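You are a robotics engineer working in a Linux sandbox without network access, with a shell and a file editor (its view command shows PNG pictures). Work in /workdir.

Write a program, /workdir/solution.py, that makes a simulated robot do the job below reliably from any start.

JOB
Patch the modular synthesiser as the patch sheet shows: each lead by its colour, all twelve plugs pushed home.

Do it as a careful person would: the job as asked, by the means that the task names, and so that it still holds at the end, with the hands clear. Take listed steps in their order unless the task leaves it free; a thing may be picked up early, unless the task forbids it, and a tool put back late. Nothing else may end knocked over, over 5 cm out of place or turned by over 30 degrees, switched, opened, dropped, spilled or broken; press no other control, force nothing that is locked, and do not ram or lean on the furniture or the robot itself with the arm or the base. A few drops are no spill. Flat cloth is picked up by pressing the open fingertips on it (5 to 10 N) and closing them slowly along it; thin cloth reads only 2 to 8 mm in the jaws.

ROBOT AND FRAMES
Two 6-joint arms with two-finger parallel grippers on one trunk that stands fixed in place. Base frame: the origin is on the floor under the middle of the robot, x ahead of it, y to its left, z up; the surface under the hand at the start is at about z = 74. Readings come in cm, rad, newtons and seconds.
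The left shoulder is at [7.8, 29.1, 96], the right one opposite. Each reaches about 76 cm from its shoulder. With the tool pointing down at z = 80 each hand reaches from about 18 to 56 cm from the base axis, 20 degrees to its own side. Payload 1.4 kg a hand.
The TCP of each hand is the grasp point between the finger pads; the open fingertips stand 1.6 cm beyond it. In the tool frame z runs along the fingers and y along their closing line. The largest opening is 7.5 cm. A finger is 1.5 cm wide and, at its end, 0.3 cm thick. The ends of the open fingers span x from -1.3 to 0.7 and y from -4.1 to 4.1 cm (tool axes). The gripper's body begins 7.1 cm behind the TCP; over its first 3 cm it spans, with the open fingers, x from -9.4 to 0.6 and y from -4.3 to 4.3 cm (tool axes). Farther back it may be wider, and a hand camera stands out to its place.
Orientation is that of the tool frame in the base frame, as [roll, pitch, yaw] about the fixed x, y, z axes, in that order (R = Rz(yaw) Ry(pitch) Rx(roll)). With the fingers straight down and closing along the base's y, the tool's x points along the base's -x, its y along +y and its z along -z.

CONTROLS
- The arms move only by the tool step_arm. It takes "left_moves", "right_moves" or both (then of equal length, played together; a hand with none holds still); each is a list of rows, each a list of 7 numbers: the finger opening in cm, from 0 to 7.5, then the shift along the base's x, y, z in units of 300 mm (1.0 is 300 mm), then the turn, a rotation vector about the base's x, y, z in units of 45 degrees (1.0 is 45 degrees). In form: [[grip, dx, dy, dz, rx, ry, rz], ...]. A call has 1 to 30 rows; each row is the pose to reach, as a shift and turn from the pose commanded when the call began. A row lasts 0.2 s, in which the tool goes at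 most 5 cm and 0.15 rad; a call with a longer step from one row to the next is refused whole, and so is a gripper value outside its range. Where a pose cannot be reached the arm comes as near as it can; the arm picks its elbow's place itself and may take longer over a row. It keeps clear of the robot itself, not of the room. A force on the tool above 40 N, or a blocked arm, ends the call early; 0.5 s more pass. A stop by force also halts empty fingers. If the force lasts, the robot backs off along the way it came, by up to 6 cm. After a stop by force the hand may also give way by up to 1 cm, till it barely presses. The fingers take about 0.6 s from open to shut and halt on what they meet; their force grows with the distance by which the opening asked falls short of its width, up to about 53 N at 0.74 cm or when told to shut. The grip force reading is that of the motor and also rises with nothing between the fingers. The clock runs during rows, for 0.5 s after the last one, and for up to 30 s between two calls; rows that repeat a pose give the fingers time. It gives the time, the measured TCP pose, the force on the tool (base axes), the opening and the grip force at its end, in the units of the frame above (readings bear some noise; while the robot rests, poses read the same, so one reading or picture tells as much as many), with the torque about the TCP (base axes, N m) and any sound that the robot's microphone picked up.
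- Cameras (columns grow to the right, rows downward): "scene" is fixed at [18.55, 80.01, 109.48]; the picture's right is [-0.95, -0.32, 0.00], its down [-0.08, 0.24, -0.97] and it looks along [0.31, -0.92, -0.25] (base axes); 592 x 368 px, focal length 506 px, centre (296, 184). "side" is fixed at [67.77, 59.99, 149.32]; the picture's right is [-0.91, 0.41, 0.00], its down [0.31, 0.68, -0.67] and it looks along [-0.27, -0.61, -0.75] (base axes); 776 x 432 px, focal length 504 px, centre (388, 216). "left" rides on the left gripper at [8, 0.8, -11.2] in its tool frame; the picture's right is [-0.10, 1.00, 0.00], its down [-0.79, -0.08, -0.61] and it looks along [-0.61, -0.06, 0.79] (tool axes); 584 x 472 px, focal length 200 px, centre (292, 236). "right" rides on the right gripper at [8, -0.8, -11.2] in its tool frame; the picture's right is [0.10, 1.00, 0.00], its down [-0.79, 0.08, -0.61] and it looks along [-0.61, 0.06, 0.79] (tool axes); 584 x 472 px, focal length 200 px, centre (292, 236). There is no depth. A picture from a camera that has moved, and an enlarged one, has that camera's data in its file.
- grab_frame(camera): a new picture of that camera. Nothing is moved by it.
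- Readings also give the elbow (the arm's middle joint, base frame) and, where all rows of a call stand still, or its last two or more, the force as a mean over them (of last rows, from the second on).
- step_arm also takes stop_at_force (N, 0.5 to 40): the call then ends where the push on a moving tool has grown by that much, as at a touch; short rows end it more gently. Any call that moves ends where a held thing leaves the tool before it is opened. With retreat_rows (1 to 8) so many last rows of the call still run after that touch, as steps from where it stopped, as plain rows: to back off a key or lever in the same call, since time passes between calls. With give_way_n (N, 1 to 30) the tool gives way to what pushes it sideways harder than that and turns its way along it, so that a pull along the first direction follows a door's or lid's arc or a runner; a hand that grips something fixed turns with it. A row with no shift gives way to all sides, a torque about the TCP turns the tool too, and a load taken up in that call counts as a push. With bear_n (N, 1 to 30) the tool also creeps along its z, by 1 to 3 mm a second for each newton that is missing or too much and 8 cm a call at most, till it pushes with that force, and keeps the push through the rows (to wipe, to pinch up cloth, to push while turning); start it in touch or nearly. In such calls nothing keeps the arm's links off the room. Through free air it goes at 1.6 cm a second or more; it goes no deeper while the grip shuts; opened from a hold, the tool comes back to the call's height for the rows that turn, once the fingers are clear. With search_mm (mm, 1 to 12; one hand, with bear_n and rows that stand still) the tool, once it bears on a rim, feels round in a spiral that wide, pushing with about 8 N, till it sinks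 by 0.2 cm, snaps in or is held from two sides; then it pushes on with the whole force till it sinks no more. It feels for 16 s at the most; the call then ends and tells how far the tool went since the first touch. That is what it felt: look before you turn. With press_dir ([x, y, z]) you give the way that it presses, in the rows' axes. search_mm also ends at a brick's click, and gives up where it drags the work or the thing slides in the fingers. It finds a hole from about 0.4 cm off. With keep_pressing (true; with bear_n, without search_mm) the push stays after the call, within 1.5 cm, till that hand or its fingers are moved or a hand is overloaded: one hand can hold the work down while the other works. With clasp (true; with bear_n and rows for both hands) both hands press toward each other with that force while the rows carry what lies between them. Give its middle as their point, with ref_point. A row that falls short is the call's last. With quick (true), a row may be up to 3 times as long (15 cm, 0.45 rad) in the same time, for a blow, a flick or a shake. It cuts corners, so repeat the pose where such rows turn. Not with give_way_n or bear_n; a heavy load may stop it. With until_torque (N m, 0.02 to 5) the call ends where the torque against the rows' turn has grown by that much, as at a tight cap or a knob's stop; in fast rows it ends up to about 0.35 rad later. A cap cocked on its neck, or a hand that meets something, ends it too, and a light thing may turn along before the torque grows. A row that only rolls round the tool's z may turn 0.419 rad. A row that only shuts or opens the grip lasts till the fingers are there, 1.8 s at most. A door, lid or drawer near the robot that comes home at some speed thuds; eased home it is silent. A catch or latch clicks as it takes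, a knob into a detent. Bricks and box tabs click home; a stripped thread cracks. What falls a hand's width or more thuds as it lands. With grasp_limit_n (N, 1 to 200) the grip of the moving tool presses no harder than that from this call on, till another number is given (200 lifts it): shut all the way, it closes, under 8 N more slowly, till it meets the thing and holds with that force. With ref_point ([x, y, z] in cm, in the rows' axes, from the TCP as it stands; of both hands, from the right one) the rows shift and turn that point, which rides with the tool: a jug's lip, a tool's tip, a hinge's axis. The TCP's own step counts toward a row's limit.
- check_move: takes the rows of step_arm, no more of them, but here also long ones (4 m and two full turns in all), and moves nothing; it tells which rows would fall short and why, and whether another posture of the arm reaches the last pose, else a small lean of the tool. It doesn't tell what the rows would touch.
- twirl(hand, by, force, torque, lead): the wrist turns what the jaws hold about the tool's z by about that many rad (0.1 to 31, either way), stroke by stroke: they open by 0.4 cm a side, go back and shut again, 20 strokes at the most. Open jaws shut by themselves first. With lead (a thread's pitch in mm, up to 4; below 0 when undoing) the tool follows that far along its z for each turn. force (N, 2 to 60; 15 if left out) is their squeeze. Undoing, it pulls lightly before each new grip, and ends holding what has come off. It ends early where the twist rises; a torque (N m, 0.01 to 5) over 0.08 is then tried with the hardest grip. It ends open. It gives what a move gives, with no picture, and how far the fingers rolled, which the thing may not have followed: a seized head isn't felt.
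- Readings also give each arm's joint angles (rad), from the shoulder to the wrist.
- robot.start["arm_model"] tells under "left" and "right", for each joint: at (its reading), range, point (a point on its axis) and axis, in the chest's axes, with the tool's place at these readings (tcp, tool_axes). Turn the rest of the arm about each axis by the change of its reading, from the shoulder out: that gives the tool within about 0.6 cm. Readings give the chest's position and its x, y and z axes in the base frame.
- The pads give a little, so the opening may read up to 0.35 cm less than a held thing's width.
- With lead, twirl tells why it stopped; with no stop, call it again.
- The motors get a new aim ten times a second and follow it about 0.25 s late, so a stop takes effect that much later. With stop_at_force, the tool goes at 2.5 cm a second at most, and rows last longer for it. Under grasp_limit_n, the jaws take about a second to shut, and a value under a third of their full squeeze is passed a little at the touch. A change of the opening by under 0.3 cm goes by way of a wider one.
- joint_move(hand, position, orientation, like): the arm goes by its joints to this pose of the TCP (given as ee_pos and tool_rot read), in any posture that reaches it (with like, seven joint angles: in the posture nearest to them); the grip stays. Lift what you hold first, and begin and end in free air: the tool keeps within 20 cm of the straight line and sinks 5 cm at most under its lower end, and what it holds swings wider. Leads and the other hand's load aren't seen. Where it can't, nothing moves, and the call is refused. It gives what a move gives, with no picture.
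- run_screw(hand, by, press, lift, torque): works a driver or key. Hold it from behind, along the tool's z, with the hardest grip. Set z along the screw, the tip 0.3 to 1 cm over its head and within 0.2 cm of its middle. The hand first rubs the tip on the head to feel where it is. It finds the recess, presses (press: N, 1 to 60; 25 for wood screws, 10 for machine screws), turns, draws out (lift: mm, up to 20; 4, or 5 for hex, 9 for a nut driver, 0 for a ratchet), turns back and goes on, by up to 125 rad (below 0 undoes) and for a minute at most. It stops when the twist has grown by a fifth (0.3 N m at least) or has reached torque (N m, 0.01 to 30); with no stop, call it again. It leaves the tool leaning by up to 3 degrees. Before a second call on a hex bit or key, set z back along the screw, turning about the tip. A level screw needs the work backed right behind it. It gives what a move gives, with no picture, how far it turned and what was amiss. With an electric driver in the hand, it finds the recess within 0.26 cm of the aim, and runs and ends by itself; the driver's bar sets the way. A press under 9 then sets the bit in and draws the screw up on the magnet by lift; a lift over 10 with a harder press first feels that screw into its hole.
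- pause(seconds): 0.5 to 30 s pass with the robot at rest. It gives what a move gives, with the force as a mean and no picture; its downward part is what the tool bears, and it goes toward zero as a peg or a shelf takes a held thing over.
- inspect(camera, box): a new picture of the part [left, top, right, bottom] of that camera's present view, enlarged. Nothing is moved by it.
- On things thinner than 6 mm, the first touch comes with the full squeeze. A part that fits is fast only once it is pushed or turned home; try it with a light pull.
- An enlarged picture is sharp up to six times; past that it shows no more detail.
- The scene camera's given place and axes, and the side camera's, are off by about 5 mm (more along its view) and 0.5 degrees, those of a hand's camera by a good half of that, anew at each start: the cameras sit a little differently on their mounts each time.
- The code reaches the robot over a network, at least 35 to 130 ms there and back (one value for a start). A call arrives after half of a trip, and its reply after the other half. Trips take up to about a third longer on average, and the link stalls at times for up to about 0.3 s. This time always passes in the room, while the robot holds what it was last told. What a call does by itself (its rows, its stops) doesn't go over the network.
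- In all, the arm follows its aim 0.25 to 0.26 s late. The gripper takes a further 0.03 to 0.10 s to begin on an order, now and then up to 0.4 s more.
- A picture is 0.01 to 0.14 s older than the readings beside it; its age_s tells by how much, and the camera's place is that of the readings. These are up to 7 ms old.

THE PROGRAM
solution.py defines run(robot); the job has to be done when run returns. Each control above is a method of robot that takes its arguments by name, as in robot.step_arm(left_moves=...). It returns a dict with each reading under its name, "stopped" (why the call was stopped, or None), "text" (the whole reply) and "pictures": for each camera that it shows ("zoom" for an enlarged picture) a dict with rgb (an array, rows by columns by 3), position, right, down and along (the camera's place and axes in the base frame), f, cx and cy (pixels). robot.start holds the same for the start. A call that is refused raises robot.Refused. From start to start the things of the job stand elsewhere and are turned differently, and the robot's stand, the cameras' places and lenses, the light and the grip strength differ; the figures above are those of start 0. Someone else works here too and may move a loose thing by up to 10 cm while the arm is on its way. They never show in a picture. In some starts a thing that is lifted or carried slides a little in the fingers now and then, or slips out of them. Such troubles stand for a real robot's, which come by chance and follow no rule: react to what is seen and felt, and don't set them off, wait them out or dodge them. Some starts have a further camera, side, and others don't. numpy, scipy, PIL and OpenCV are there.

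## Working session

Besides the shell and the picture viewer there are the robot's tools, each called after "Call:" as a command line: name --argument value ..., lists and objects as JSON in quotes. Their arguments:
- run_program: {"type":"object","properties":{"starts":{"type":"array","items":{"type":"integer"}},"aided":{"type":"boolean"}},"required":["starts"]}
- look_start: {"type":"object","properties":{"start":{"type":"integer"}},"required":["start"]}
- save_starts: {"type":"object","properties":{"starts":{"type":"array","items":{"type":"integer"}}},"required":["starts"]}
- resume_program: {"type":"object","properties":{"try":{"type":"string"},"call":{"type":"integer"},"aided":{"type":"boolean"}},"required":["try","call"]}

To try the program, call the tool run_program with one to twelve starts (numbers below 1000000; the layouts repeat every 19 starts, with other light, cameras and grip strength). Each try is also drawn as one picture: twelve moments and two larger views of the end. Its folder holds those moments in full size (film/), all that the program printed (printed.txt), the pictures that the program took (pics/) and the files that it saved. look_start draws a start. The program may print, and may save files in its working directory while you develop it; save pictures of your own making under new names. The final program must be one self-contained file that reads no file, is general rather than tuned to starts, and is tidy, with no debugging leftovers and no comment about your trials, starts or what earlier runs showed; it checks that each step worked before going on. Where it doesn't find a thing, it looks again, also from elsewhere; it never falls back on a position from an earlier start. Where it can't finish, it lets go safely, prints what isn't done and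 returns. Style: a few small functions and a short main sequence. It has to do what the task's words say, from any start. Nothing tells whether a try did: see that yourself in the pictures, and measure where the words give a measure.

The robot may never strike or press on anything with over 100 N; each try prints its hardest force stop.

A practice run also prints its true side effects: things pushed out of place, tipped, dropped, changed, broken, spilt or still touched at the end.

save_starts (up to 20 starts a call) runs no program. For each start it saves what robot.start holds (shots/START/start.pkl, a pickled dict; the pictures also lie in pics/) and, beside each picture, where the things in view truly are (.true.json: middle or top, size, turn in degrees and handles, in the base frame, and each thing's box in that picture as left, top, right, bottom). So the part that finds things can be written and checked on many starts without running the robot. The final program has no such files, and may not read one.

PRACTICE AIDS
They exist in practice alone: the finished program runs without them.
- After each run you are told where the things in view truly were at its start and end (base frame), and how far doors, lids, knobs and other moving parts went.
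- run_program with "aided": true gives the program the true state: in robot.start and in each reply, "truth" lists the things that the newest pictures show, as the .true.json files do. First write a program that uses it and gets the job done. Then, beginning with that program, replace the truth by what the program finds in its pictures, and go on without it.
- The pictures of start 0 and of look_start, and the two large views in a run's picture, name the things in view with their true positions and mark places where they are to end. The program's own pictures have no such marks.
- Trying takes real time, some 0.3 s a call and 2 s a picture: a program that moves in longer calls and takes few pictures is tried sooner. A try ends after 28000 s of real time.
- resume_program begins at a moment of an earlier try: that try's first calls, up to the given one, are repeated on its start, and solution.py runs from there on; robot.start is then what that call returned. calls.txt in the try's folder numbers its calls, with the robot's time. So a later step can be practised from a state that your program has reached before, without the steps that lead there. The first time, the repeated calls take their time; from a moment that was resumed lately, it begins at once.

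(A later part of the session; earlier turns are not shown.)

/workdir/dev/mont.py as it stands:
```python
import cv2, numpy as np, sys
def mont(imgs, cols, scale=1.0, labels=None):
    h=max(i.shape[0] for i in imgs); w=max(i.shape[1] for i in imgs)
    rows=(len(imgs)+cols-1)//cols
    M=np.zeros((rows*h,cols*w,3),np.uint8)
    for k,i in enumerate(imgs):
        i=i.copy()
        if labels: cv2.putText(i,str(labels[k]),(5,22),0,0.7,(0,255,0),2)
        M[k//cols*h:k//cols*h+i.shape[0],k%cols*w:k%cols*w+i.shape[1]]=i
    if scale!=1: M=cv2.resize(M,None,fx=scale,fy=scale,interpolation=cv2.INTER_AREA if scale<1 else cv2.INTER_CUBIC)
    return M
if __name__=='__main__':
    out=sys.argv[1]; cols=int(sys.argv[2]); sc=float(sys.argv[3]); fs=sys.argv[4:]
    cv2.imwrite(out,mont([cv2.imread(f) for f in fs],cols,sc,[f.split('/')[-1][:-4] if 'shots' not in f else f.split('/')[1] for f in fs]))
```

```bash
cd /workdir; ls; ls src dev runs; cat src/a_geom.py
```

```text
__pycache__
dev
pics
runs
shots
solution.py
src
start0
view
dev:
b.sh
base0.py
cal.pkl
e1.py
e2.py
e3.py
e4.py
e5.py
gv.py
kin.py
kin0.py
meas.py
mont.py
reach.py
reg.py
sh.py
t1.py
t2.py
t3.py
u.py

runs:
002_start1
003_start0
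004_start0
005_start0
005_start19
006_start0
007_start0
008_start0
008_start105
008_start20
008_start46

src:
a_geom.py
b_pic.py
c_arm.py
dev.py
"""Patch the modular synthesiser as its patch sheet shows.

Lengths are in cm. Work is planned in the synth frame: the origin lies on the panel in the middle of the rear row
of jacks, x points to the rear, y to the left and z up.
"""
from dataclasses import dataclass, replace

import cv2
import numpy as np
from scipy.spatial.transform import Rotation

X, Y, Z = np.eye(3)
HANDS = ("left", "right")

# The synthesiser.
MODULES = {"SEQ": ("CLOCK", "PITCH", "GATE"), "OSC": ("PITCH", "PULSE", "SINE"), "ENV": ("GATE", "PEAK", "OUT"),
           "LFO": ("RESET", "RAMP", "SINE"), "FILTER": ("IN", "OUT", "CUTOFF"), "AMP": ("IN", "OUT", "LEVEL")}
JACKS = {f"{module} {name}": np.array([x, 17.5 - 7 * m + y, 0.0])
         for m, (module, names) in enumerate(MODULES.items())
         for name, (x, y) in zip(names, ((0, 1.75), (0, -1.75), (-3.4, 0)))}
DARK_MODULES = (0, 3)
PANEL_FRONT, PANEL_REAR, CASE_END = -5.52, 7.93, 22.2
TABLE = -5.0
TABLE_HEIGHT = 74.0

# A plug: its radius by the distance behind its front face, and its pin.
PLUG_PROFILE = ((0, 2.2, 2.6, 3.4), (0.6, 0.6, 0.41, 0.27))
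PLUG_RADIUS, PIN_LENGTH = 0.6, 1.4

# The arms.
SHOULDERS = {"left": np.array([6.0, 30.0, 96.0]), "right": np.array([6.0, -30.0, 96.0])}
SHOULDER_OFFSET, UPPER_ARM, FOREARM, FOREARM_BEND, WRIST_LINK = 2.0, 26.4, 25.225, 0.2402, 7.4
WRIST_TO_TCP = np.array([4.4, 0.0, 16.63])
JOINT_LOW = np.array([-2.583, -1.536, 0.035, -1.536, -1.536, -2.059])
JOINT_HIGH = np.array([3.019, 2.059, 3.054, 1.536, 1.536, 2.059])


# ---------------------------------------------------------------- geometry

def norm(v):
    return np.linalg.norm(v, axis=-1)


def unit(v):
    return v / (norm(v)[..., None] + 1e-12)


def dot(a, b):
    return (a * b).sum(-1)


def heading(angle):
    return np.stack([np.cos(angle), np.sin(angle), 0 * angle], -1)


def turn(rotvec):
    return Rotation.from_rotvec(rotvec).as_matrix()


def rotvec(R):
    return Rotation.from_matrix(R).as_rotvec()


@dataclass
class Pose:
    """A position and three axes (the columns of R), or a stack of such."""
    p: np.ndarray
    R: np.ndarray

    def __matmul__(self, other):
        return Pose(self.p + (self.R @ other.p[..., None])[..., 0], self.R @ other.R)

    def __getitem__(self, index):
        return Pose(self.p[index], self.R[index])

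    def inverse(self):
        back = np.swapaxes(self.R, -1, -2)
        return Pose(-(back @ self.p[..., None])[..., 0], back)

    def outer(self, points):
        return points @ np.swapaxes(self.R, -1, -2) + self.p[..., None, :]

    def inner(self, points):
        return (points - self.p[..., None, :]) @ self.R

    def shifted(self, by):
        p = self.p + by
        return Pose(p, np.broadcast_to(self.R, p.shape + (3,)))

    def twisted(self, twist):
        """Turned about its own position by twist[:3], then shifted by twist[3:]."""
        return Pose(self.p + twist[..., 3:], turn(twist[..., :3]) @ self.R)

    def twist_to(self, other):
        return np.concatenate([rotvec(other.R @ np.swapaxes(self.R, -1, -2)), other.p - self.p], -1)


def joint_angles(hand, tool):
    """The joint angles for tool poses in the base frame, and how far these are from any limit (below 0: out of reach)."""
    x, y, z = np.moveaxis(tool.R, -1, 0)
    wrist = tool.p - tool.R @ WRIST_TO_TCP - SHOULDERS[hand]
    swing = np.arctan2(wrist[..., 1], wrist[..., 0])
    out, side = heading(swing), heading(swing + np.pi / 2)
    pitch = np.arctan2(dot(z, out), z[..., 2]) % (2 * np.pi)
    hinge = np.sin(pitch)[..., None] * Z - np.cos(pitch)[..., None] * out
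    r = norm(wrist[..., :2]) - SHOULDER_OFFSET - WRIST_LINK * np.sin(pitch)
    h = wrist[..., 2] - WRIST_LINK * np.cos(pitch)
    bend = np.arccos(np.clip((r * r + h * h - UPPER_ARM ** 2 - FOREARM ** 2) / (2 * UPPER_ARM * FOREARM), -1, 1))
    lift = np.arctan2(r, h) - np.arctan2(FOREARM * np.sin(bend), UPPER_ARM + FOREARM * np.cos(bend))
    q = np.stack([swing, lift, bend + FOREARM_BEND, pitch - lift - bend - FOREARM_BEND,
                  np.arcsin(np.clip(dot(z, side), -1, 1)), np.arctan2(dot(y, hinge), -dot(x, hinge))], -1)
    stretch = (UPPER_ARM + FOREARM - np.hypot(r, h)) / 10
    return q, np.minimum(np.minimum(q - JOINT_LOW, JOINT_HIGH - q).min(-1), stretch)


def arm_chain(hand, q):
    """For joint angles: a point on each joint's axis, each axis, and the tool's pose, in the base frame."""
    swing, lift, elbow, nod, yaw, roll = np.moveaxis(q[..., None], -2, 0)
    out, side = heading(swing[..., 0]), heading(swing[..., 0] + np.pi / 2)

    def link(pitch):
        return np.sin(pitch) * out + np.cos(pitch) * Z

    pitch = lift + elbow + nod
    steps = [SHOULDERS[hand] + 0 * out, SHOULDER_OFFSET * out, UPPER_ARM * link(lift),
             FOREARM * link(lift + elbow - FOREARM_BEND), WRIST_LINK * link(pitch), 0 * out]
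    points = np.cumsum(np.stack(steps, -2), -2)
    hinge = link(pitch - np.pi / 2)
    z = np.cos(yaw) * link(pitch) + np.sin(yaw) * side
    x = np.sin(roll) * np.cross(hinge, z) - np.cos(roll) * hinge
    R = np.stack([x, np.cross(z, x), z], -1)
    axes = np.stack([Z + 0 * out, side, side, side, hinge, z], -2)
    return points, axes, Pose(points[..., -1, :] + R @ WRIST_TO_TCP, R)


def tool_axes(pin, camera_side, angle):
    """Tool axes with which a plug pointing along `pin` lies in the jaws at `angle` from the fingers toward the camera."""
    z = np.cos(angle) * pin - np.sin(angle) * camera_side
    x = np.sin(angle) * pin + np.cos(angle) * camera_side
    return np.stack([x, np.cross(z, x), z], -1)
```

```bash
cd /workdir; cat src/b_pic.py; cat src/c_arm.py; cat src/dev.py; cat dev/b.sh
```

```text
# ---------------------------------------------------------------- pictures

@dataclass
class Picture:
    rgb: np.ndarray
    pose: Pose
    f: float
    centre: np.ndarray

    @staticmethod
    def of(data):
        axes = Rotation.from_matrix(np.stack([data["right"], data["down"], data["along"]], 1)).as_matrix()
        return Picture(np.asarray(data["rgb"]), Pose(np.array(data["position"], float), axes), data["f"],
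                       np.array([data["cx"], data["cy"]]))

    @property
    def size(self):
        return np.array(self.rgb.shape[1::-1])

    def pixels(self, points, pose=None):
        seen = (pose or self.pose).inner(points)
        return np.where(seen[..., 2:] > 1, self.centre + self.f * seen[..., :2] / np.maximum(seen[..., 2:], 1), -1e4)

    def shows(self, pixels, border=0):
        return ((pixels > border) & (pixels < self.size - border)).all(-1)

    def normals(self, points, tangents, outward):
        """The picture's unit normals to edges that run along `tangents`, on the side of `outward`."""
        here = self.pixels(points)
        normal = unit((self.pixels(points + 0.01 * tangents) - here)[:, ::-1] * [1, -1])
        return normal * np.sign(dot(self.pixels(points + 0.01 * outward) - here, normal))[:, None]


def sample(image, pixels):
    grid = (pixels.reshape(-1, pixels.shape[-2], 2) - 0.5).astype(np.float32)
    return cv2.remap(image, grid, None, cv2.INTER_LINEAR).reshape(pixels.shape[:-1] + image.shape[2:])


def blur(image, sigma):
    return cv2.GaussianBlur(image, (0, 0), sigma)


def nearest_rise(image, pixels, normals, reach):
    """Along each normal, the place of the nearest strong rise of the image, and the rise there."""
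    steps = np.arange(-reach - 1, reach + 1.1, 0.5)
    profile = sample(image, pixels[:, None] + steps[:, None] * normals[:, None])
    rise, steps = profile[:, 2:] - profile[:, :-2], steps[1:-1]
    best = np.clip(np.argmax(rise * np.exp(-0.22 * (steps / reach) ** 2), 1), 1, len(steps) - 2)
    before, peak, after = (rise[np.arange(len(best)), best + k] for k in (-1, 0, 1))
    is_peak = (peak >= before) & (peak >= after)
    offset = steps[best] + is_peak * 0.25 * (before - after) / np.minimum(before - 2 * peak + after, -1e-6)
    return pixels + offset[:, None] * normals, np.maximum(peak, 0) * is_peak


def robust_fit(errors, x, prior, weights, tolerance):
    """Minimise errors(x), in pixels, with a Gaussian prior about 0; gives x, its covariance and the errors."""
    for _ in range(4):
        e = errors(x + np.vstack([0 * x, 1e-4 * np.eye(len(x))]))
        slope, e = (e[1:] - e[0]).T / 1e-4, e[0]
        w = 4 * weights / (1 + (e / tolerance) ** 2)
        covariance = np.linalg.inv(slope.T @ (slope * w[:, None]) + np.linalg.inv(prior))
        x = x - covariance @ (slope.T @ (w * e) + np.linalg.solve(prior, x))
    return x, covariance, e


def random_search(score, prior, blurs):
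    """The offset with the best score(offsets, blur), sought among ever closer samples of a Gaussian prior."""
    rng, x, spread = np.random.default_rng(0), np.zeros(len(prior)), prior
    for k, sigma in enumerate(blurs):
        samples = rng.multivariate_normal(x, spread, 500 if k else 2000)
        best = samples[np.argsort(-score(samples, sigma))[:25]]
        x = best[:8 if k else 1].mean(0)
        spread = 0.7 * (best - x).T @ (best - x) / len(best) + 0.2 * spread
    return x


# ---------------------------------------------------------------- seeing the panel

def panel_edges():
    """Points on the panel's edges, the direction to the brighter side of each, and its weight (1 for printed circles)."""
    edges = []

    def circle(x, y, radius, sign, count):
        edges.extend([*(np.array([x, y, 0]) + radius * e), *(sign * e), 1.0]
                     for e in heading(np.arange(count) * 2 * np.pi / count))

    for m in range(len(MODULES)):
        y, sign = 17.5 - 7 * m, -1 if m in DARK_MODULES else 1
        for x, dy in ((0, 1.75), (0, -1.75), (-3.4, 0)):
            circle(x, y + dy, 0.22, 1, 8)
            circle(x, y + dy, 0.53, sign, 12)
        for x, dy in ((7.5, 2.71), (7.5, -2.71), (-5.085, 2.71), (-5.085, -2.71)):
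            circle(x, y + dy, 0.225, sign, 6)
        if sign > 0:
            edges.extend([PANEL_FRONT, y + dy, 0, *X, 0.7] for dy in np.arange(-3, 3.1, 0.5))
            edges.extend([PANEL_REAR, y + dy, 0, *-X, 0.2] for dy in np.arange(-3, 3.1, 0.5))
    for y, sign in ((14, -1), (0, 1), (-7, -1), (-21, 1)):
        edges.extend([x, y, 0, *(sign * Y), 0.7] for x in np.arange(-5.2, 7.8, 0.4))
    edges = np.array(edges)
    return edges[:, :3], edges[:, 3:6], edges[:, 6]


def locate_camera(picture, prior):
    """The twist that corrects the picture's pose so that the panel's edges fit, with its covariance; or None."""
    points, brighter, weights = panel_edges()
    keep = picture.shows(picture.pixels(points), 4)
    if keep.sum() < 60:
        return None
    points, brighter, weights = points[keep], brighter[keep], weights[keep]
    normals = picture.normals(points, np.cross(brighter, Z), brighter)
    grey = np.log(picture.rgb.astype(np.float32).mean(2) + 25)

    def pixels(twists):
        return picture.pixels(points, picture.pose.twisted(twists))

    def score(twists, sigma):
        slope = np.dstack(np.gradient(blur(grey, sigma))[::-1]) * np.float32(2.5 * sigma)
        return dot(sample(slope / (norm(slope)[..., None] + 0.25), pixels(twists)), normals) @ weights

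    doubt = np.median(pixels(np.random.default_rng(0).multivariate_normal(np.zeros(6), prior, 30)).std(0))
    twist = random_search(score, prior, np.geomspace(max(1.5, doubt / 5), 1.2, 9 if doubt > 6 else 4))
    smooth = blur(grey, 0.8)
    for reach in (5, 3, 2, 2):
        found, rise = nearest_rise(smooth, pixels(twist), normals, reach)
        usable = (rise > 0.03) & picture.shows(found, 4)
        twist, covariance, errors = robust_fit(lambda t: dot(pixels(t) - found, normals), twist, 4 * prior,
                                               usable * weights * np.minimum(rise / 0.1, 1), reach / 4)
    fitting = usable & (abs(errors) < 0.8)
    circles = weights == 1
    note('panel', int(fitting[circles].sum()), int(circles.sum()), int(fitting[~circles].sum()), int((~circles).sum()), 'doubt %.1f' % doubt, np.degrees(twist[:3]), twist[3:])  # DEV
    if fitting[circles].sum() < max(30, 0.25 * circles.sum()):
        return None
    return twist, covariance


# ---------------------------------------------------------------- the arms

class Trouble(Exception):
    """A step did not work."""


class Arm:
    """One arm, moved in the synth frame.

    The motors' readings are off by joint offsets, sag and a shift, and the camera sits askew on its mount. A Kalman
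    filter learns these from each picture of the panel; its last six values are what is left, and fade as the arm moves.
    """
    PRIOR = np.array([0.04] * 6 + [0.002] * 3 + [0.01] + [1.2] * 3 + [0.006] * 3 + [0.25] * 3 + [0.004] * 3 + [0.12] * 3)

    def __init__(self, rig, hand):
        self.rig, self.hand = rig, hand
        self.opening = 7.5
        self.lens = Picture.of(rig.robot.start["pictures"][hand])
        self.mount = self.reading().inverse() @ self.lens.pose
        self.errors, self.doubt = np.zeros(len(self.PRIOR)), np.diag(self.PRIOR ** 2)

    def reading(self):
        state = self.rig.state
        return Pose(np.array(state[f"{self.hand}_ee_pos"]),
                    Rotation.from_euler("xyz", state[f"{self.hand}_tool_rot"]).as_matrix())

    def error_slopes(self, read, of_camera=False):
        """How each error twists the tool, or its camera, at the pose read (in the base frame)."""
        points, axes, _ = arm_chain(self.hand, joint_angles(self.hand, read)[0])
        at = (read @ self.mount).p if of_camera else read.p
        joints = np.hstack([axes, np.cross(axes, at - points)]).T
        masses = ((1.4, points[1:3].mean(0), 2), (1.0, points[2:4].mean(0), 3), (0.9, points[4], 4), (0.7, read.p - 7 * read.R[:, 2], 6))
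        torques = [sum(0.098 * kg * axes[j] @ np.cross(Z, centre - points[j]) for kg, centre, link in masses if link > j)
                   for j in range(1, 5)]
        rest = np.eye(6)
        rest[3:, :3] = np.cross(np.eye(3), at - read.p).T
        return np.hstack([joints, joints[:, 1:5] * torques, np.eye(6)[:, 3:], np.kron(np.eye(2), read.R) * of_camera, rest])

    def pose(self, of_camera=False):
        """The true pose of the tool, or of its camera, in the synth frame."""
        read = self.reading()
        seeming = read @ self.mount if of_camera else read
        return self.rig.synth.inverse() @ seeming.twisted(self.error_slopes(read, of_camera) @ self.errors)

    def as_read(self, tool, near=None):
        """What the motors read when the tool truly is at these poses (all close to the pose `near`)."""
        true = self.rig.synth @ (near or tool)
        twist = self.error_slopes(true) @ self.errors
        twist = self.error_slopes(true.twisted(-twist)) @ self.errors
        return (self.rig.synth @ tool).twisted(-twist)

    def camera_pose(self):
        return self.pose(of_camera=True)

    def learn(self, picture):
        """Correct the picture's pose, and the arm's errors, by the panel in it. Tells whether the panel was seen."""
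        slopes = np.kron(np.eye(2), self.rig.synth.R.T) @ self.error_slopes(self.reading(), of_camera=True)
        prior = slopes @ self.doubt @ slopes.T + np.diag([0.002] * 3 + [0.05] * 3) ** 2
        found = locate_camera(picture, prior)
        if found:
            gain = self.doubt @ slopes.T @ np.linalg.inv(slopes @ self.doubt @ slopes.T + 4 * found[1] + 1e-8 * np.eye(6))
            self.errors += gain @ found[0]
            self.doubt -= gain @ slopes @ self.doubt
            self.doubt = (self.doubt + self.doubt.T) / 2
            picture.pose = self.camera_pose()
        return bool(found)

    def look(self, at=None, radius=None, learn=True):
        picture = self.rig.photograph(self.hand, replace(self.lens, pose=self.camera_pose()), at, radius)
        picture.located = learn and self.learn(picture)
        keep(self.hand, picture, self)  # DEV
        return picture

    def run_rows(self, twists, openings=None, **options):
        """Play rows, given as twists of the pose read; tells why the call was stopped, if it was."""
        openings = np.broadcast_to(self.opening if openings is None else openings, len(twists))
        rows = np.column_stack([openings, twists[:, 3:] / 30, twists[:, :3] / (np.pi / 4)])
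        before = self.reading()
        self.rig.state = self.rig.robot.step_arm(**{f"{self.hand}_moves": rows.tolist()}, **options)
        self.opening = float(openings[-1])
        moved = before.twist_to(self.reading())
        fade = np.ones(len(self.PRIOR))
        fade[-6:] = np.exp(-norm(moved[:3]) / 0.8 - norm(moved[3:]) / 20 - 0.01)
        self.errors *= fade
        self.doubt = self.doubt * np.outer(fade, fade) + np.diag((1 - fade ** 2) * self.PRIOR ** 2)
        if self.rig.state["stopped"]: note('STOP', self.rig.state["stopped"])  # DEV
        return self.rig.state["stopped"]

    def follow(self, path, speed=3.0, **options):
        """Go through poses (as read) from where the tool is, at `speed` cm a row at most."""
        start = self.reading()
        path = Pose(np.vstack([start.p[None], path.p]), np.vstack([start.R[None], path.R]))
        steps = path[:-1].twist_to(path[1:])
        times = np.r_[0, np.cumsum(np.maximum(norm(steps[:, :3]) / 0.13, norm(steps[:, 3:]) / speed) + 1e-6)]
        rows = np.linspace(0, times[-1], int(np.ceil(times[-1])) + 1)[1:]
        leg = np.clip(np.searchsorted(times, rows) - 1, 0, len(steps) - 1)
        poses = path[leg].twisted(steps[leg] * ((rows - times[leg]) / np.diff(times)[leg])[:, None])
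        for first in range(0, len(rows), 20):
            stopped = self.run_rows(start.twist_to(poses[first:first + 20]), **options)
            if stopped:
                return stopped
            start = poses[min(first + 19, len(rows) - 1)]
        return None

    def move(self, goal, speed=3.0, **options):
        """Go straight to a pose."""
        return self.follow(self.as_read(goal)[None], speed, **options)

    def settle(self, goal, tolerance=0.1, tries=4):
        """Go to a nearby pose and correct until the tool rests within `tolerance` of it."""
        for _ in range(tries):
            miss = self.pose().twist_to(goal)
            if norm(miss[3:]) < tolerance and norm(miss[:3]) < 0.015:
                break
            self.move(goal, 1.5)
        note('settle', self.pose().twist_to(goal)[3:], np.degrees(self.pose().twist_to(goal)[:3]))  # DEV

    def set_opening(self, opening, **options):
        self.run_rows(np.zeros((2, 6)), opening, **options)
        return self.rig.state[f"{self.hand}_gripper_width"]


class Rig:
    """The robot, its last readings and the synth's pose in the base frame."""

    def __init__(self, robot):
        self.robot, self.state = robot, robot.start
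        self.synth = Pose(np.zeros(3), np.eye(3))
        self.arms = [Arm(self, hand) for hand in HANDS]

    def photograph(self, camera, view, at=None, radius=None):
        """A picture from a camera whose whole `view` is known, enlarged to show `radius` around the point `at`."""
        if at is None:
            data = self.robot.grab_frame(camera=camera)["pictures"][camera]
        else:
            share = np.clip(radius * view.f / norm(at - view.pose.p) / view.size.min(), 1 / 12, 1 / 2)
            half = share * view.size
            middle = np.clip(view.pixels(at[None])[0], half, view.size - half)
            data = self.robot.inspect(camera=camera, box=[int(round(v)) for v in (*(middle - half), *(middle + half))])
            data = data["pictures"]["zoom"]
        return replace(Picture.of(data), pose=view.pose)


import pickle, time as _time
np.set_printoptions(precision=2, suppress=True, linewidth=170)
LOG = []; RIG = []
def note(*a):
    print('%6.1f' % (RIG[0].state['clock'] if RIG else 0), *a, flush=True)
def keep(cam, picture, arm=None, tag=''):
    n = len(LOG); LOG.append(1)
    d = dict(cam=cam, tag=tag, rgb=cv2.imencode('.png', picture.rgb)[1], p=picture.pose.p, R=picture.pose.R, f=picture.f, centre=picture.centre, located=getattr(picture, 'located', None))
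    if arm: d.update(tool=(arm.pose().p, arm.pose().R), read=(arm.reading().p, arm.reading().R), opening=arm.opening, errors=arm.errors.copy(), doubt=arm.doubt.copy())
    if RIG: d.update(synth=(RIG[0].synth.p, RIG[0].synth.R), clock=RIG[0].state['clock'])
    with open('log.pkl', 'ab') as f: pickle.dump(d, f)
    note('pic', n, cam, tag)
def watch(rig, cam, at, radius, tag=''):
    if cam not in rig.robot.start['pictures']: return
    v = Picture.of(rig.robot.start['pictures'][cam]); v.pose = rig.synth.inverse() @ v.pose
    keep(cam, rig.photograph(cam, v, np.array(at, float), radius), tag=tag)
def truth(rig, colour=None):
    T = rig.state.get('truth') or []
    return [(t['name'][:-5], rig.synth.inner(np.array([t['centre']]))[0], t['yaw'], t['tilt']) for t in T if 'plug' in t['name'] and (colour is None or colour in t['name'])]
#!/bin/bash
# build an experiment: library + dev helpers + experiment
cd /workdir; cat src/[a-y]_*.py src/dev.py "$@" > solution.py; python3 -m py_compile solution.py
```

```bash
cd /workdir; cat dev/e3.py; cat dev/e4.py; cat dev/sh.py; cat dev/u.py
```

```text
def st(arm,tag):
    s=arm.rig.state; h=arm.hand
    note(tag,'tool',arm.pose().p,'F',s[h+'_ft_force'],'w',s[h+'_gripper_width'],s[h+'_finger_force'],[ (k,v) for k,v in s.items() if not k.startswith(('left_','right_','chest','clock','text','pictures','truth','stopped','left j','right j'))])
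def run(robot):
    rig=Rig(robot); RIG.append(rig); rig.synth=Pose(np.array([54.05,8.0,79.]),turn(0.012*Z)); L,Rr=rig.arms; r=np.radians
    L.set_opening(2.4)
    L.move(Pose(np.array([-12,7,14.]),tool_axes(-X,Z,r(90)))); L.look()
    L.move(Pose(np.array([-4,10,10.]),tool_axes(-Z,-X,r(55)))); L.look()
    phi=r(60); c=rig.synth.inner(np.array([[33.0,17.6,74.6]]))[0]; d=heading(r(90.3)); F=c+1.0*d
    d_t=np.array([np.sin(phi),0,np.cos(phi)]); u_t=np.array([np.cos(phi),0,-np.sin(phi)])
    F_t=np.array([.7,0,1.6])+.4*d_t-.1*u_t
    R=tool_axes(d,Z,phi); G=Pose(F-R@F_t,R)
    L.move(G.shifted(12*Z)); L.move(G.shifted(3*Z)); L.look(); L.settle(G.shifted(2*Z)); L.look(F,2.5,False)
    L.settle(G); st(L,'down'); L.look(F,2.5,False); watch(rig,'scene',F,5); watch(rig,'side',F,5)
    L.set_opening(0); st(L,'shut'); L.look(F,2.5,False)
    L.move(G.shifted(10*Z)); st(L,'up'); L.look(L.pose().outer(F_t[None])[0],2.5,False); watch(rig,'scene',F+10*Z,8)
    J=JACKS['SEQ PITCH']; R=tool_axes(-Z,-X,phi); I=Pose(J-R@F_t,R)
    L.move(I.shifted(9*Z-3*X)); L.move(I.shifted(6*Z)); L.look(); L.look(L.pose().outer(F_t[None])[0],2.5,False); watch(rig,'side',J,22); watch(rig,'scene',J+4*Z,5)
    L.settle(I.shifted(3*Z)); L.look(J,5);L.settle(I.shifted(2*Z)); L.look(J+Z,2.5,False); watch(rig,'scene',J+2*Z,4); st(L,'hover'); note(truth(rig,'red'))
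    L.move(I.shifted(0.8*Z),0.3,stop_at_force=6); st(L,'touch'); L.look(J+Z,2.5,False); watch(rig,'scene',J+2*Z,4)
    L.run_rows(np.zeros((5,6)),bear_n=15,search_mm=4,press_dir=[0,0,-1]); st(L,'search'); print(rig.state['text'][-900:]); L.look(J+Z,2.5,False); watch(rig,'scene',J+2*Z,4)
    L.set_opening(2.2); st(L,'open'); watch(rig,'scene',J+2*Z,4)
    L.move(L.pose().shifted(-4*X+1*Z));L.move(L.pose().shifted(-8*X+8*Z)); L.look(); watch(rig,'side',J,22); watch(rig,'scene',J+2*Z,4);  watch(rig,'scene',J,22); note(truth(rig,'red'))
def st(arm,tag,I=None):
    s=arm.rig.state; h=arm.hand
    t=I.twist_to(arm.pose())
    note(tag,'d',t[3:],'rot',np.degrees(t[:3]).round(1),'F',s.get(h+'_mean force',s[h+'_ft_force']),'M',s[h+'_moment'],'w',s[h+'_gripper_width'],[ (k,v) for k,v in s.items() if not k.startswith(('left_','right_','chest','clock','text','pictures','truth','stopped','left j','right j'))])
def run(robot):
    rig=Rig(robot); RIG.append(rig); rig.synth=Pose(np.array([54.05,8.0,79.]),turn(0.012*Z)); L,Rr=rig.arms; r=np.radians
    L.set_opening(2.4)
    L.move(Pose(np.array([-12,7,14.]),tool_axes(-X,Z,r(90)))); L.look()
    L.move(Pose(np.array([-4,10,10.]),tool_axes(-Z,-X,r(55)))); L.look()
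    phi=r(60); c=rig.synth.inner(np.array([[33.0,17.6,74.6]]))[0]; d=heading(r(90.3)); F=c+1.0*d
    d_t=np.array([np.sin(phi),0,np.cos(phi)]); u_t=np.array([np.cos(phi),0,-np.sin(phi)])
    F_t=np.array([.7,0,1.6])+.4*d_t-.1*u_t
    R=tool_axes(d,Z,phi); G=Pose(F-R@F_t,R)
    L.move(G.shifted(12*Z)); L.move(G.shifted(3*Z)); L.look(); L.settle(G.shifted(2*Z),tries=2)
    L.settle(G,tries=2)
    L.set_opening(0)
    L.move(G.shifted(10*Z))
    J=JACKS['SEQ PITCH']; R=tool_axes(-Z,-X,phi); I=Pose(J-R@F_t,R)
    L.move(I.shifted(9*Z-3*X)); L.move(I.shifted(6*Z)); L.look(); L.look(L.pose().outer(F_t[None])[0],2.5,False)
    def step(goal):
        t=L.reading().twist_to(L.as_read(goal)); L.run_rows(np.array([t,t,t]))
    for off in [(0,0),(0.25,0),(0,-0.25)]:
        K=I.shifted(np.array([*off,0])); note('OFFSET',off)
        L.settle(K.shifted(2*Z),tries=3); watch(rig,'scene',J+Z,2); note(truth(rig,'red')[:1])
        for k in range(12):
            z=(L.pose().p-K.p)[2]; step(K.shifted((z-0.35)*Z)); st(L,'push',I)
            if rig.state['left_mean force'][2]>24: break
        watch(rig,'scene',J+Z,2); note(truth(rig,'red')[:1]); L.look(J+Z,2.5,False)
        for k in range(10):
            z=(L.pose().p-K.p)[2]; step(K.shifted((z+0.6)*Z)); st(L,'pull',I)
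            if z>1.6: break
        L.look(J+Z,2.5,False)
#!/usr/bin/env python3
# sh.py run [idx...]  montage of logged pictures
import sys; sys.path.insert(0,'/workdir/dev')
from u import *
def readlog(run):
    L=[]
    with open(glob.glob(f'/workdir/runs/{run}*/log.pkl')[-1],'rb') as f:
        while True:
            try: L.append(pickle.load(f))
            except EOFError: break
    return L
def img(e): return cv2.imdecode(e['rgb'],1)
if __name__=='__main__':
    L=readlog(sys.argv[1]); idx=[]
    for a in sys.argv[2:]:
        if '-' in a: x,y=a.split('-'); idx+=range(int(x),min(len(L),int(y)+1))
        else: idx.append(int(a))
    idx=idx or range(len(L)); n=len(idx); cols=min(n,3 if n<=6 else 4 if n<=12 else 5 if n<=20 else 6 if n<=30 else 8)
    ims=[img(L[i]) for i in idx]; ims=[cv2.resize(i,None,fx=584/i.shape[1],fy=584/i.shape[1],interpolation=cv2.INTER_AREA) for i in ims]
    ims=[(255*(i/255.)**0.75).astype(np.uint8) for i in ims]
    save('a',mont(ims,cols,min(1,1700/584/cols),[f"{i} {L[i]['tag']}" for i in idx]))
import cv2, json, numpy as np, pickle, glob, sys
from scipy.spatial.transform import Rotation as Rot
sys.path.insert(0,'/workdir/dev')
from mont import mont
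np.set_printoptions(precision=3,suppress=True,linewidth=160)
def load(path):
    path=path.replace('.png','')
    p=json.load(open(path+'.json'))
    p={k:(np.array(v) if isinstance(v,list) else v) for k,v in p.items()}
    p['rgb']=cv2.imread(path+'.png')[:,:,::-1].copy()
    return p
def proj(p,X):
    d=np.asarray(X,float)-p['position']
    z=d@p['along']
    return np.stack([p['cx']+p['f']*(d@p['right'])/z,p['cy']+p['f']*(d@p['down'])/z],-1)
def ray(p,uv):
    uv=np.asarray(uv,float)
    d=p['along']+((uv[...,0]-p['cx'])/p['f'])[...,None]*p['right']+((uv[...,1]-p['cy'])/p['f'])[...,None]*p['down']
    return d/np.linalg.norm(d,axis=-1,keepdims=True)
def save(name,rgb): cv2.imwrite('/workdir/view/'+name+'.png',np.ascontiguousarray(rgb[:,:,::-1]))
def ortho(p,x0,x1,y0,y1,z,ppc):
    xs=np.arange(x1,x0,-1/ppc); ys=np.arange(y1,y0,-1/ppc)
    X=np.stack(np.broadcast_arrays(xs[:,None],ys[None,:],z),-1)
    uv=(proj(p,X)-0.5).astype(np.float32)
    return cv2.remap(p['rgb'],uv[...,0],uv[...,1],cv2.INTER_CUBIC)
```

View /workdir/start0/pics/000_side.png

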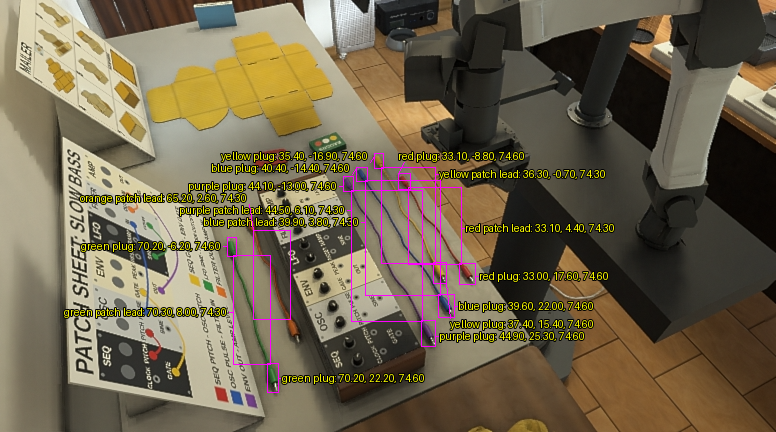

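```bash
cd /workdir; python3 dev/sh.py 006; cat runs/006_start0/printed.txt | cut -c1-400 | tail -60; ls runs/006_start0 shots/0 shots/0/pics
```

```text
  14.8 settle [ 0.12 -0.06  0.09] [-0.28 -0.19  0.15]
  14.8 pic 3 left 
  18.2 settle [ 0.22 -0.24 -0.25] [-0.85 -0.52 -0.23]
  18.2 down tool [-21.15   9.29  -3.02] F [-2.7, 2.1, 4.1] w 2.33 0.1 []
  18.2 pic 4 left 
  18.2 pic 5 scene 
  18.2 pic 6 side 
  19.6 shut tool [-20.93   9.11  -2.99] F [-1.2, 0.3, 4.1] w 1.06 52.9 []
  19.6 pic 7 left 
  21.1 up tool [-20.42   8.71   5.05] F [-0.5, -1.0, -2.0] w 1.06 53.2 []
  21.1 pic 8 left 
  21.1 pic 9 scene 
  26.0 panel 176 313 72 149 doubt 3.2 [ 0.19  0.22 -0.14] [0.12 0.02 0.1 ]
  26.0 pic 10 left 
  26.0 pic 11 left 
  26.0 pic 12 side 
  26.0 pic 13 scene 
  30.0 settle [ 0.08 -0.01  0.11] [ 0.22 -0.1   0.05]
  30.0 panel 60 119 14 50 doubt 5.8 [ 0.09 -0.18  0.3 ] [ 0.07 -0.06 -0.1 ]
  30.0 pic 14 left 
  33.4 settle [ 0.1  -0.08  0.25] [-0.14 -0.21 -0.  ]
  33.4 pic 15 left 
  33.4 pic 16 scene 
  33.4 hover tool [-1.23 15.83  3.55] F [-0.3, 0.1, -1.0] w 1.06 53.0 []
  33.4 [('red', array([-0.06, 15.9 ,  2.8 ]), 13.0, 0), ('red', array([-7.19,  5.29, -3.  ]), 161.0, 36)]
  35.0 touch tool [-1.23 15.73  2.97] F [-2.0, -0.1, 0.3] w 1.06 52.6 []
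  35.0 pic 17 left 
  35.0 pic 18 scene 
  44.6 STOP stopped in row 5 (left hand): it sank and bears again, or is held from two sides; the commanded pose is now the measured one
  44.6 search tool [-1.39 15.73  2.15] F [-2.2, 0.4, 1.7] w 1.06 53.3 [('the left tool went since the first touch', [-0.19, 0.03, -0.23])]
 [-7.05, 0.58, 8.58]
left_moment: [0.02, 0.11, -0.01]
left_gripper_width: 1.06
left_finger_force: 53.3
left_joint angles: [0.187, 0.541, 0.0, 2.416, -0.993, 1.728, 0.065]
left_elbow: [21.35, 27.05, 118.43]
right_ee_pos: [28.16, -43.56, 97.82]
right_tool_rot: [-3.13, 0.002, 3.131]
right_ft_force: [0.9, 0.6, -0.5]
right_mean force: [0.14, -0.08, -0.07]
right_moment: [-0.02, -0.04, 0.0]
right_gripper_width: 7.49
right_finger_force: 0.1
right_joint angles: [-0.468, 0.093, 0.0, 1.737, 1.306, 1.581, -0.457]
right_elbow: [9.8, -32.06, 122.32]
left joints allow a turn about the tool's z of: [2.094, -1.92]
the left tool went since the first touch: [-0.19, 0.03, -0.23]
chest position: [-0.01, 0.01, 95.99]
chest axes: [[1.0, 0.0, 0.0001], [0.0, 1.0, 0.0], [-0.0001, 0.0, 1.0]]
stopped in row 5 (left hand): it sank and bears again, or is held from two sides; the commanded pose is now the measured one
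  44.6 pic 19 left 
  44.6 pic 20 scene 
  46.0 open tool [-1.41 15.72  2.12] F [-0.5, -0.3, -0.6] w 2.19 0.1 []
  46.0 pic 21 scene 
  48.5 panel 250 489 149 213 doubt 2.6 [-0.17 -0.12 -0.21] [0.26 0.22 0.35]
  48.5 pic 22 left 
  48.5 pic 23 side 
  48.5 pic 24 scene 
  48.5 pic 25 scene 
  48.5 [('red', array([ 0.04, 15.8 ,  1.5 ]), 11.0, 0), ('red', array([-7.19,  5.09, -3.  ]), 146.0, 36)]
runs/006_start0:
calls.txt
film
film.png
log.pkl
pics
printed.txt
solution.py

shots/0:
pics
start.pkl

shots/0/pics:
000_left.json
000_left.png
000_left.true.json
000_right.json
000_right.png
000_right.true.json
000_scene.json
000_scene.png
000_scene.true.json
000_side.json
000_side.png
000_side.true.json
```

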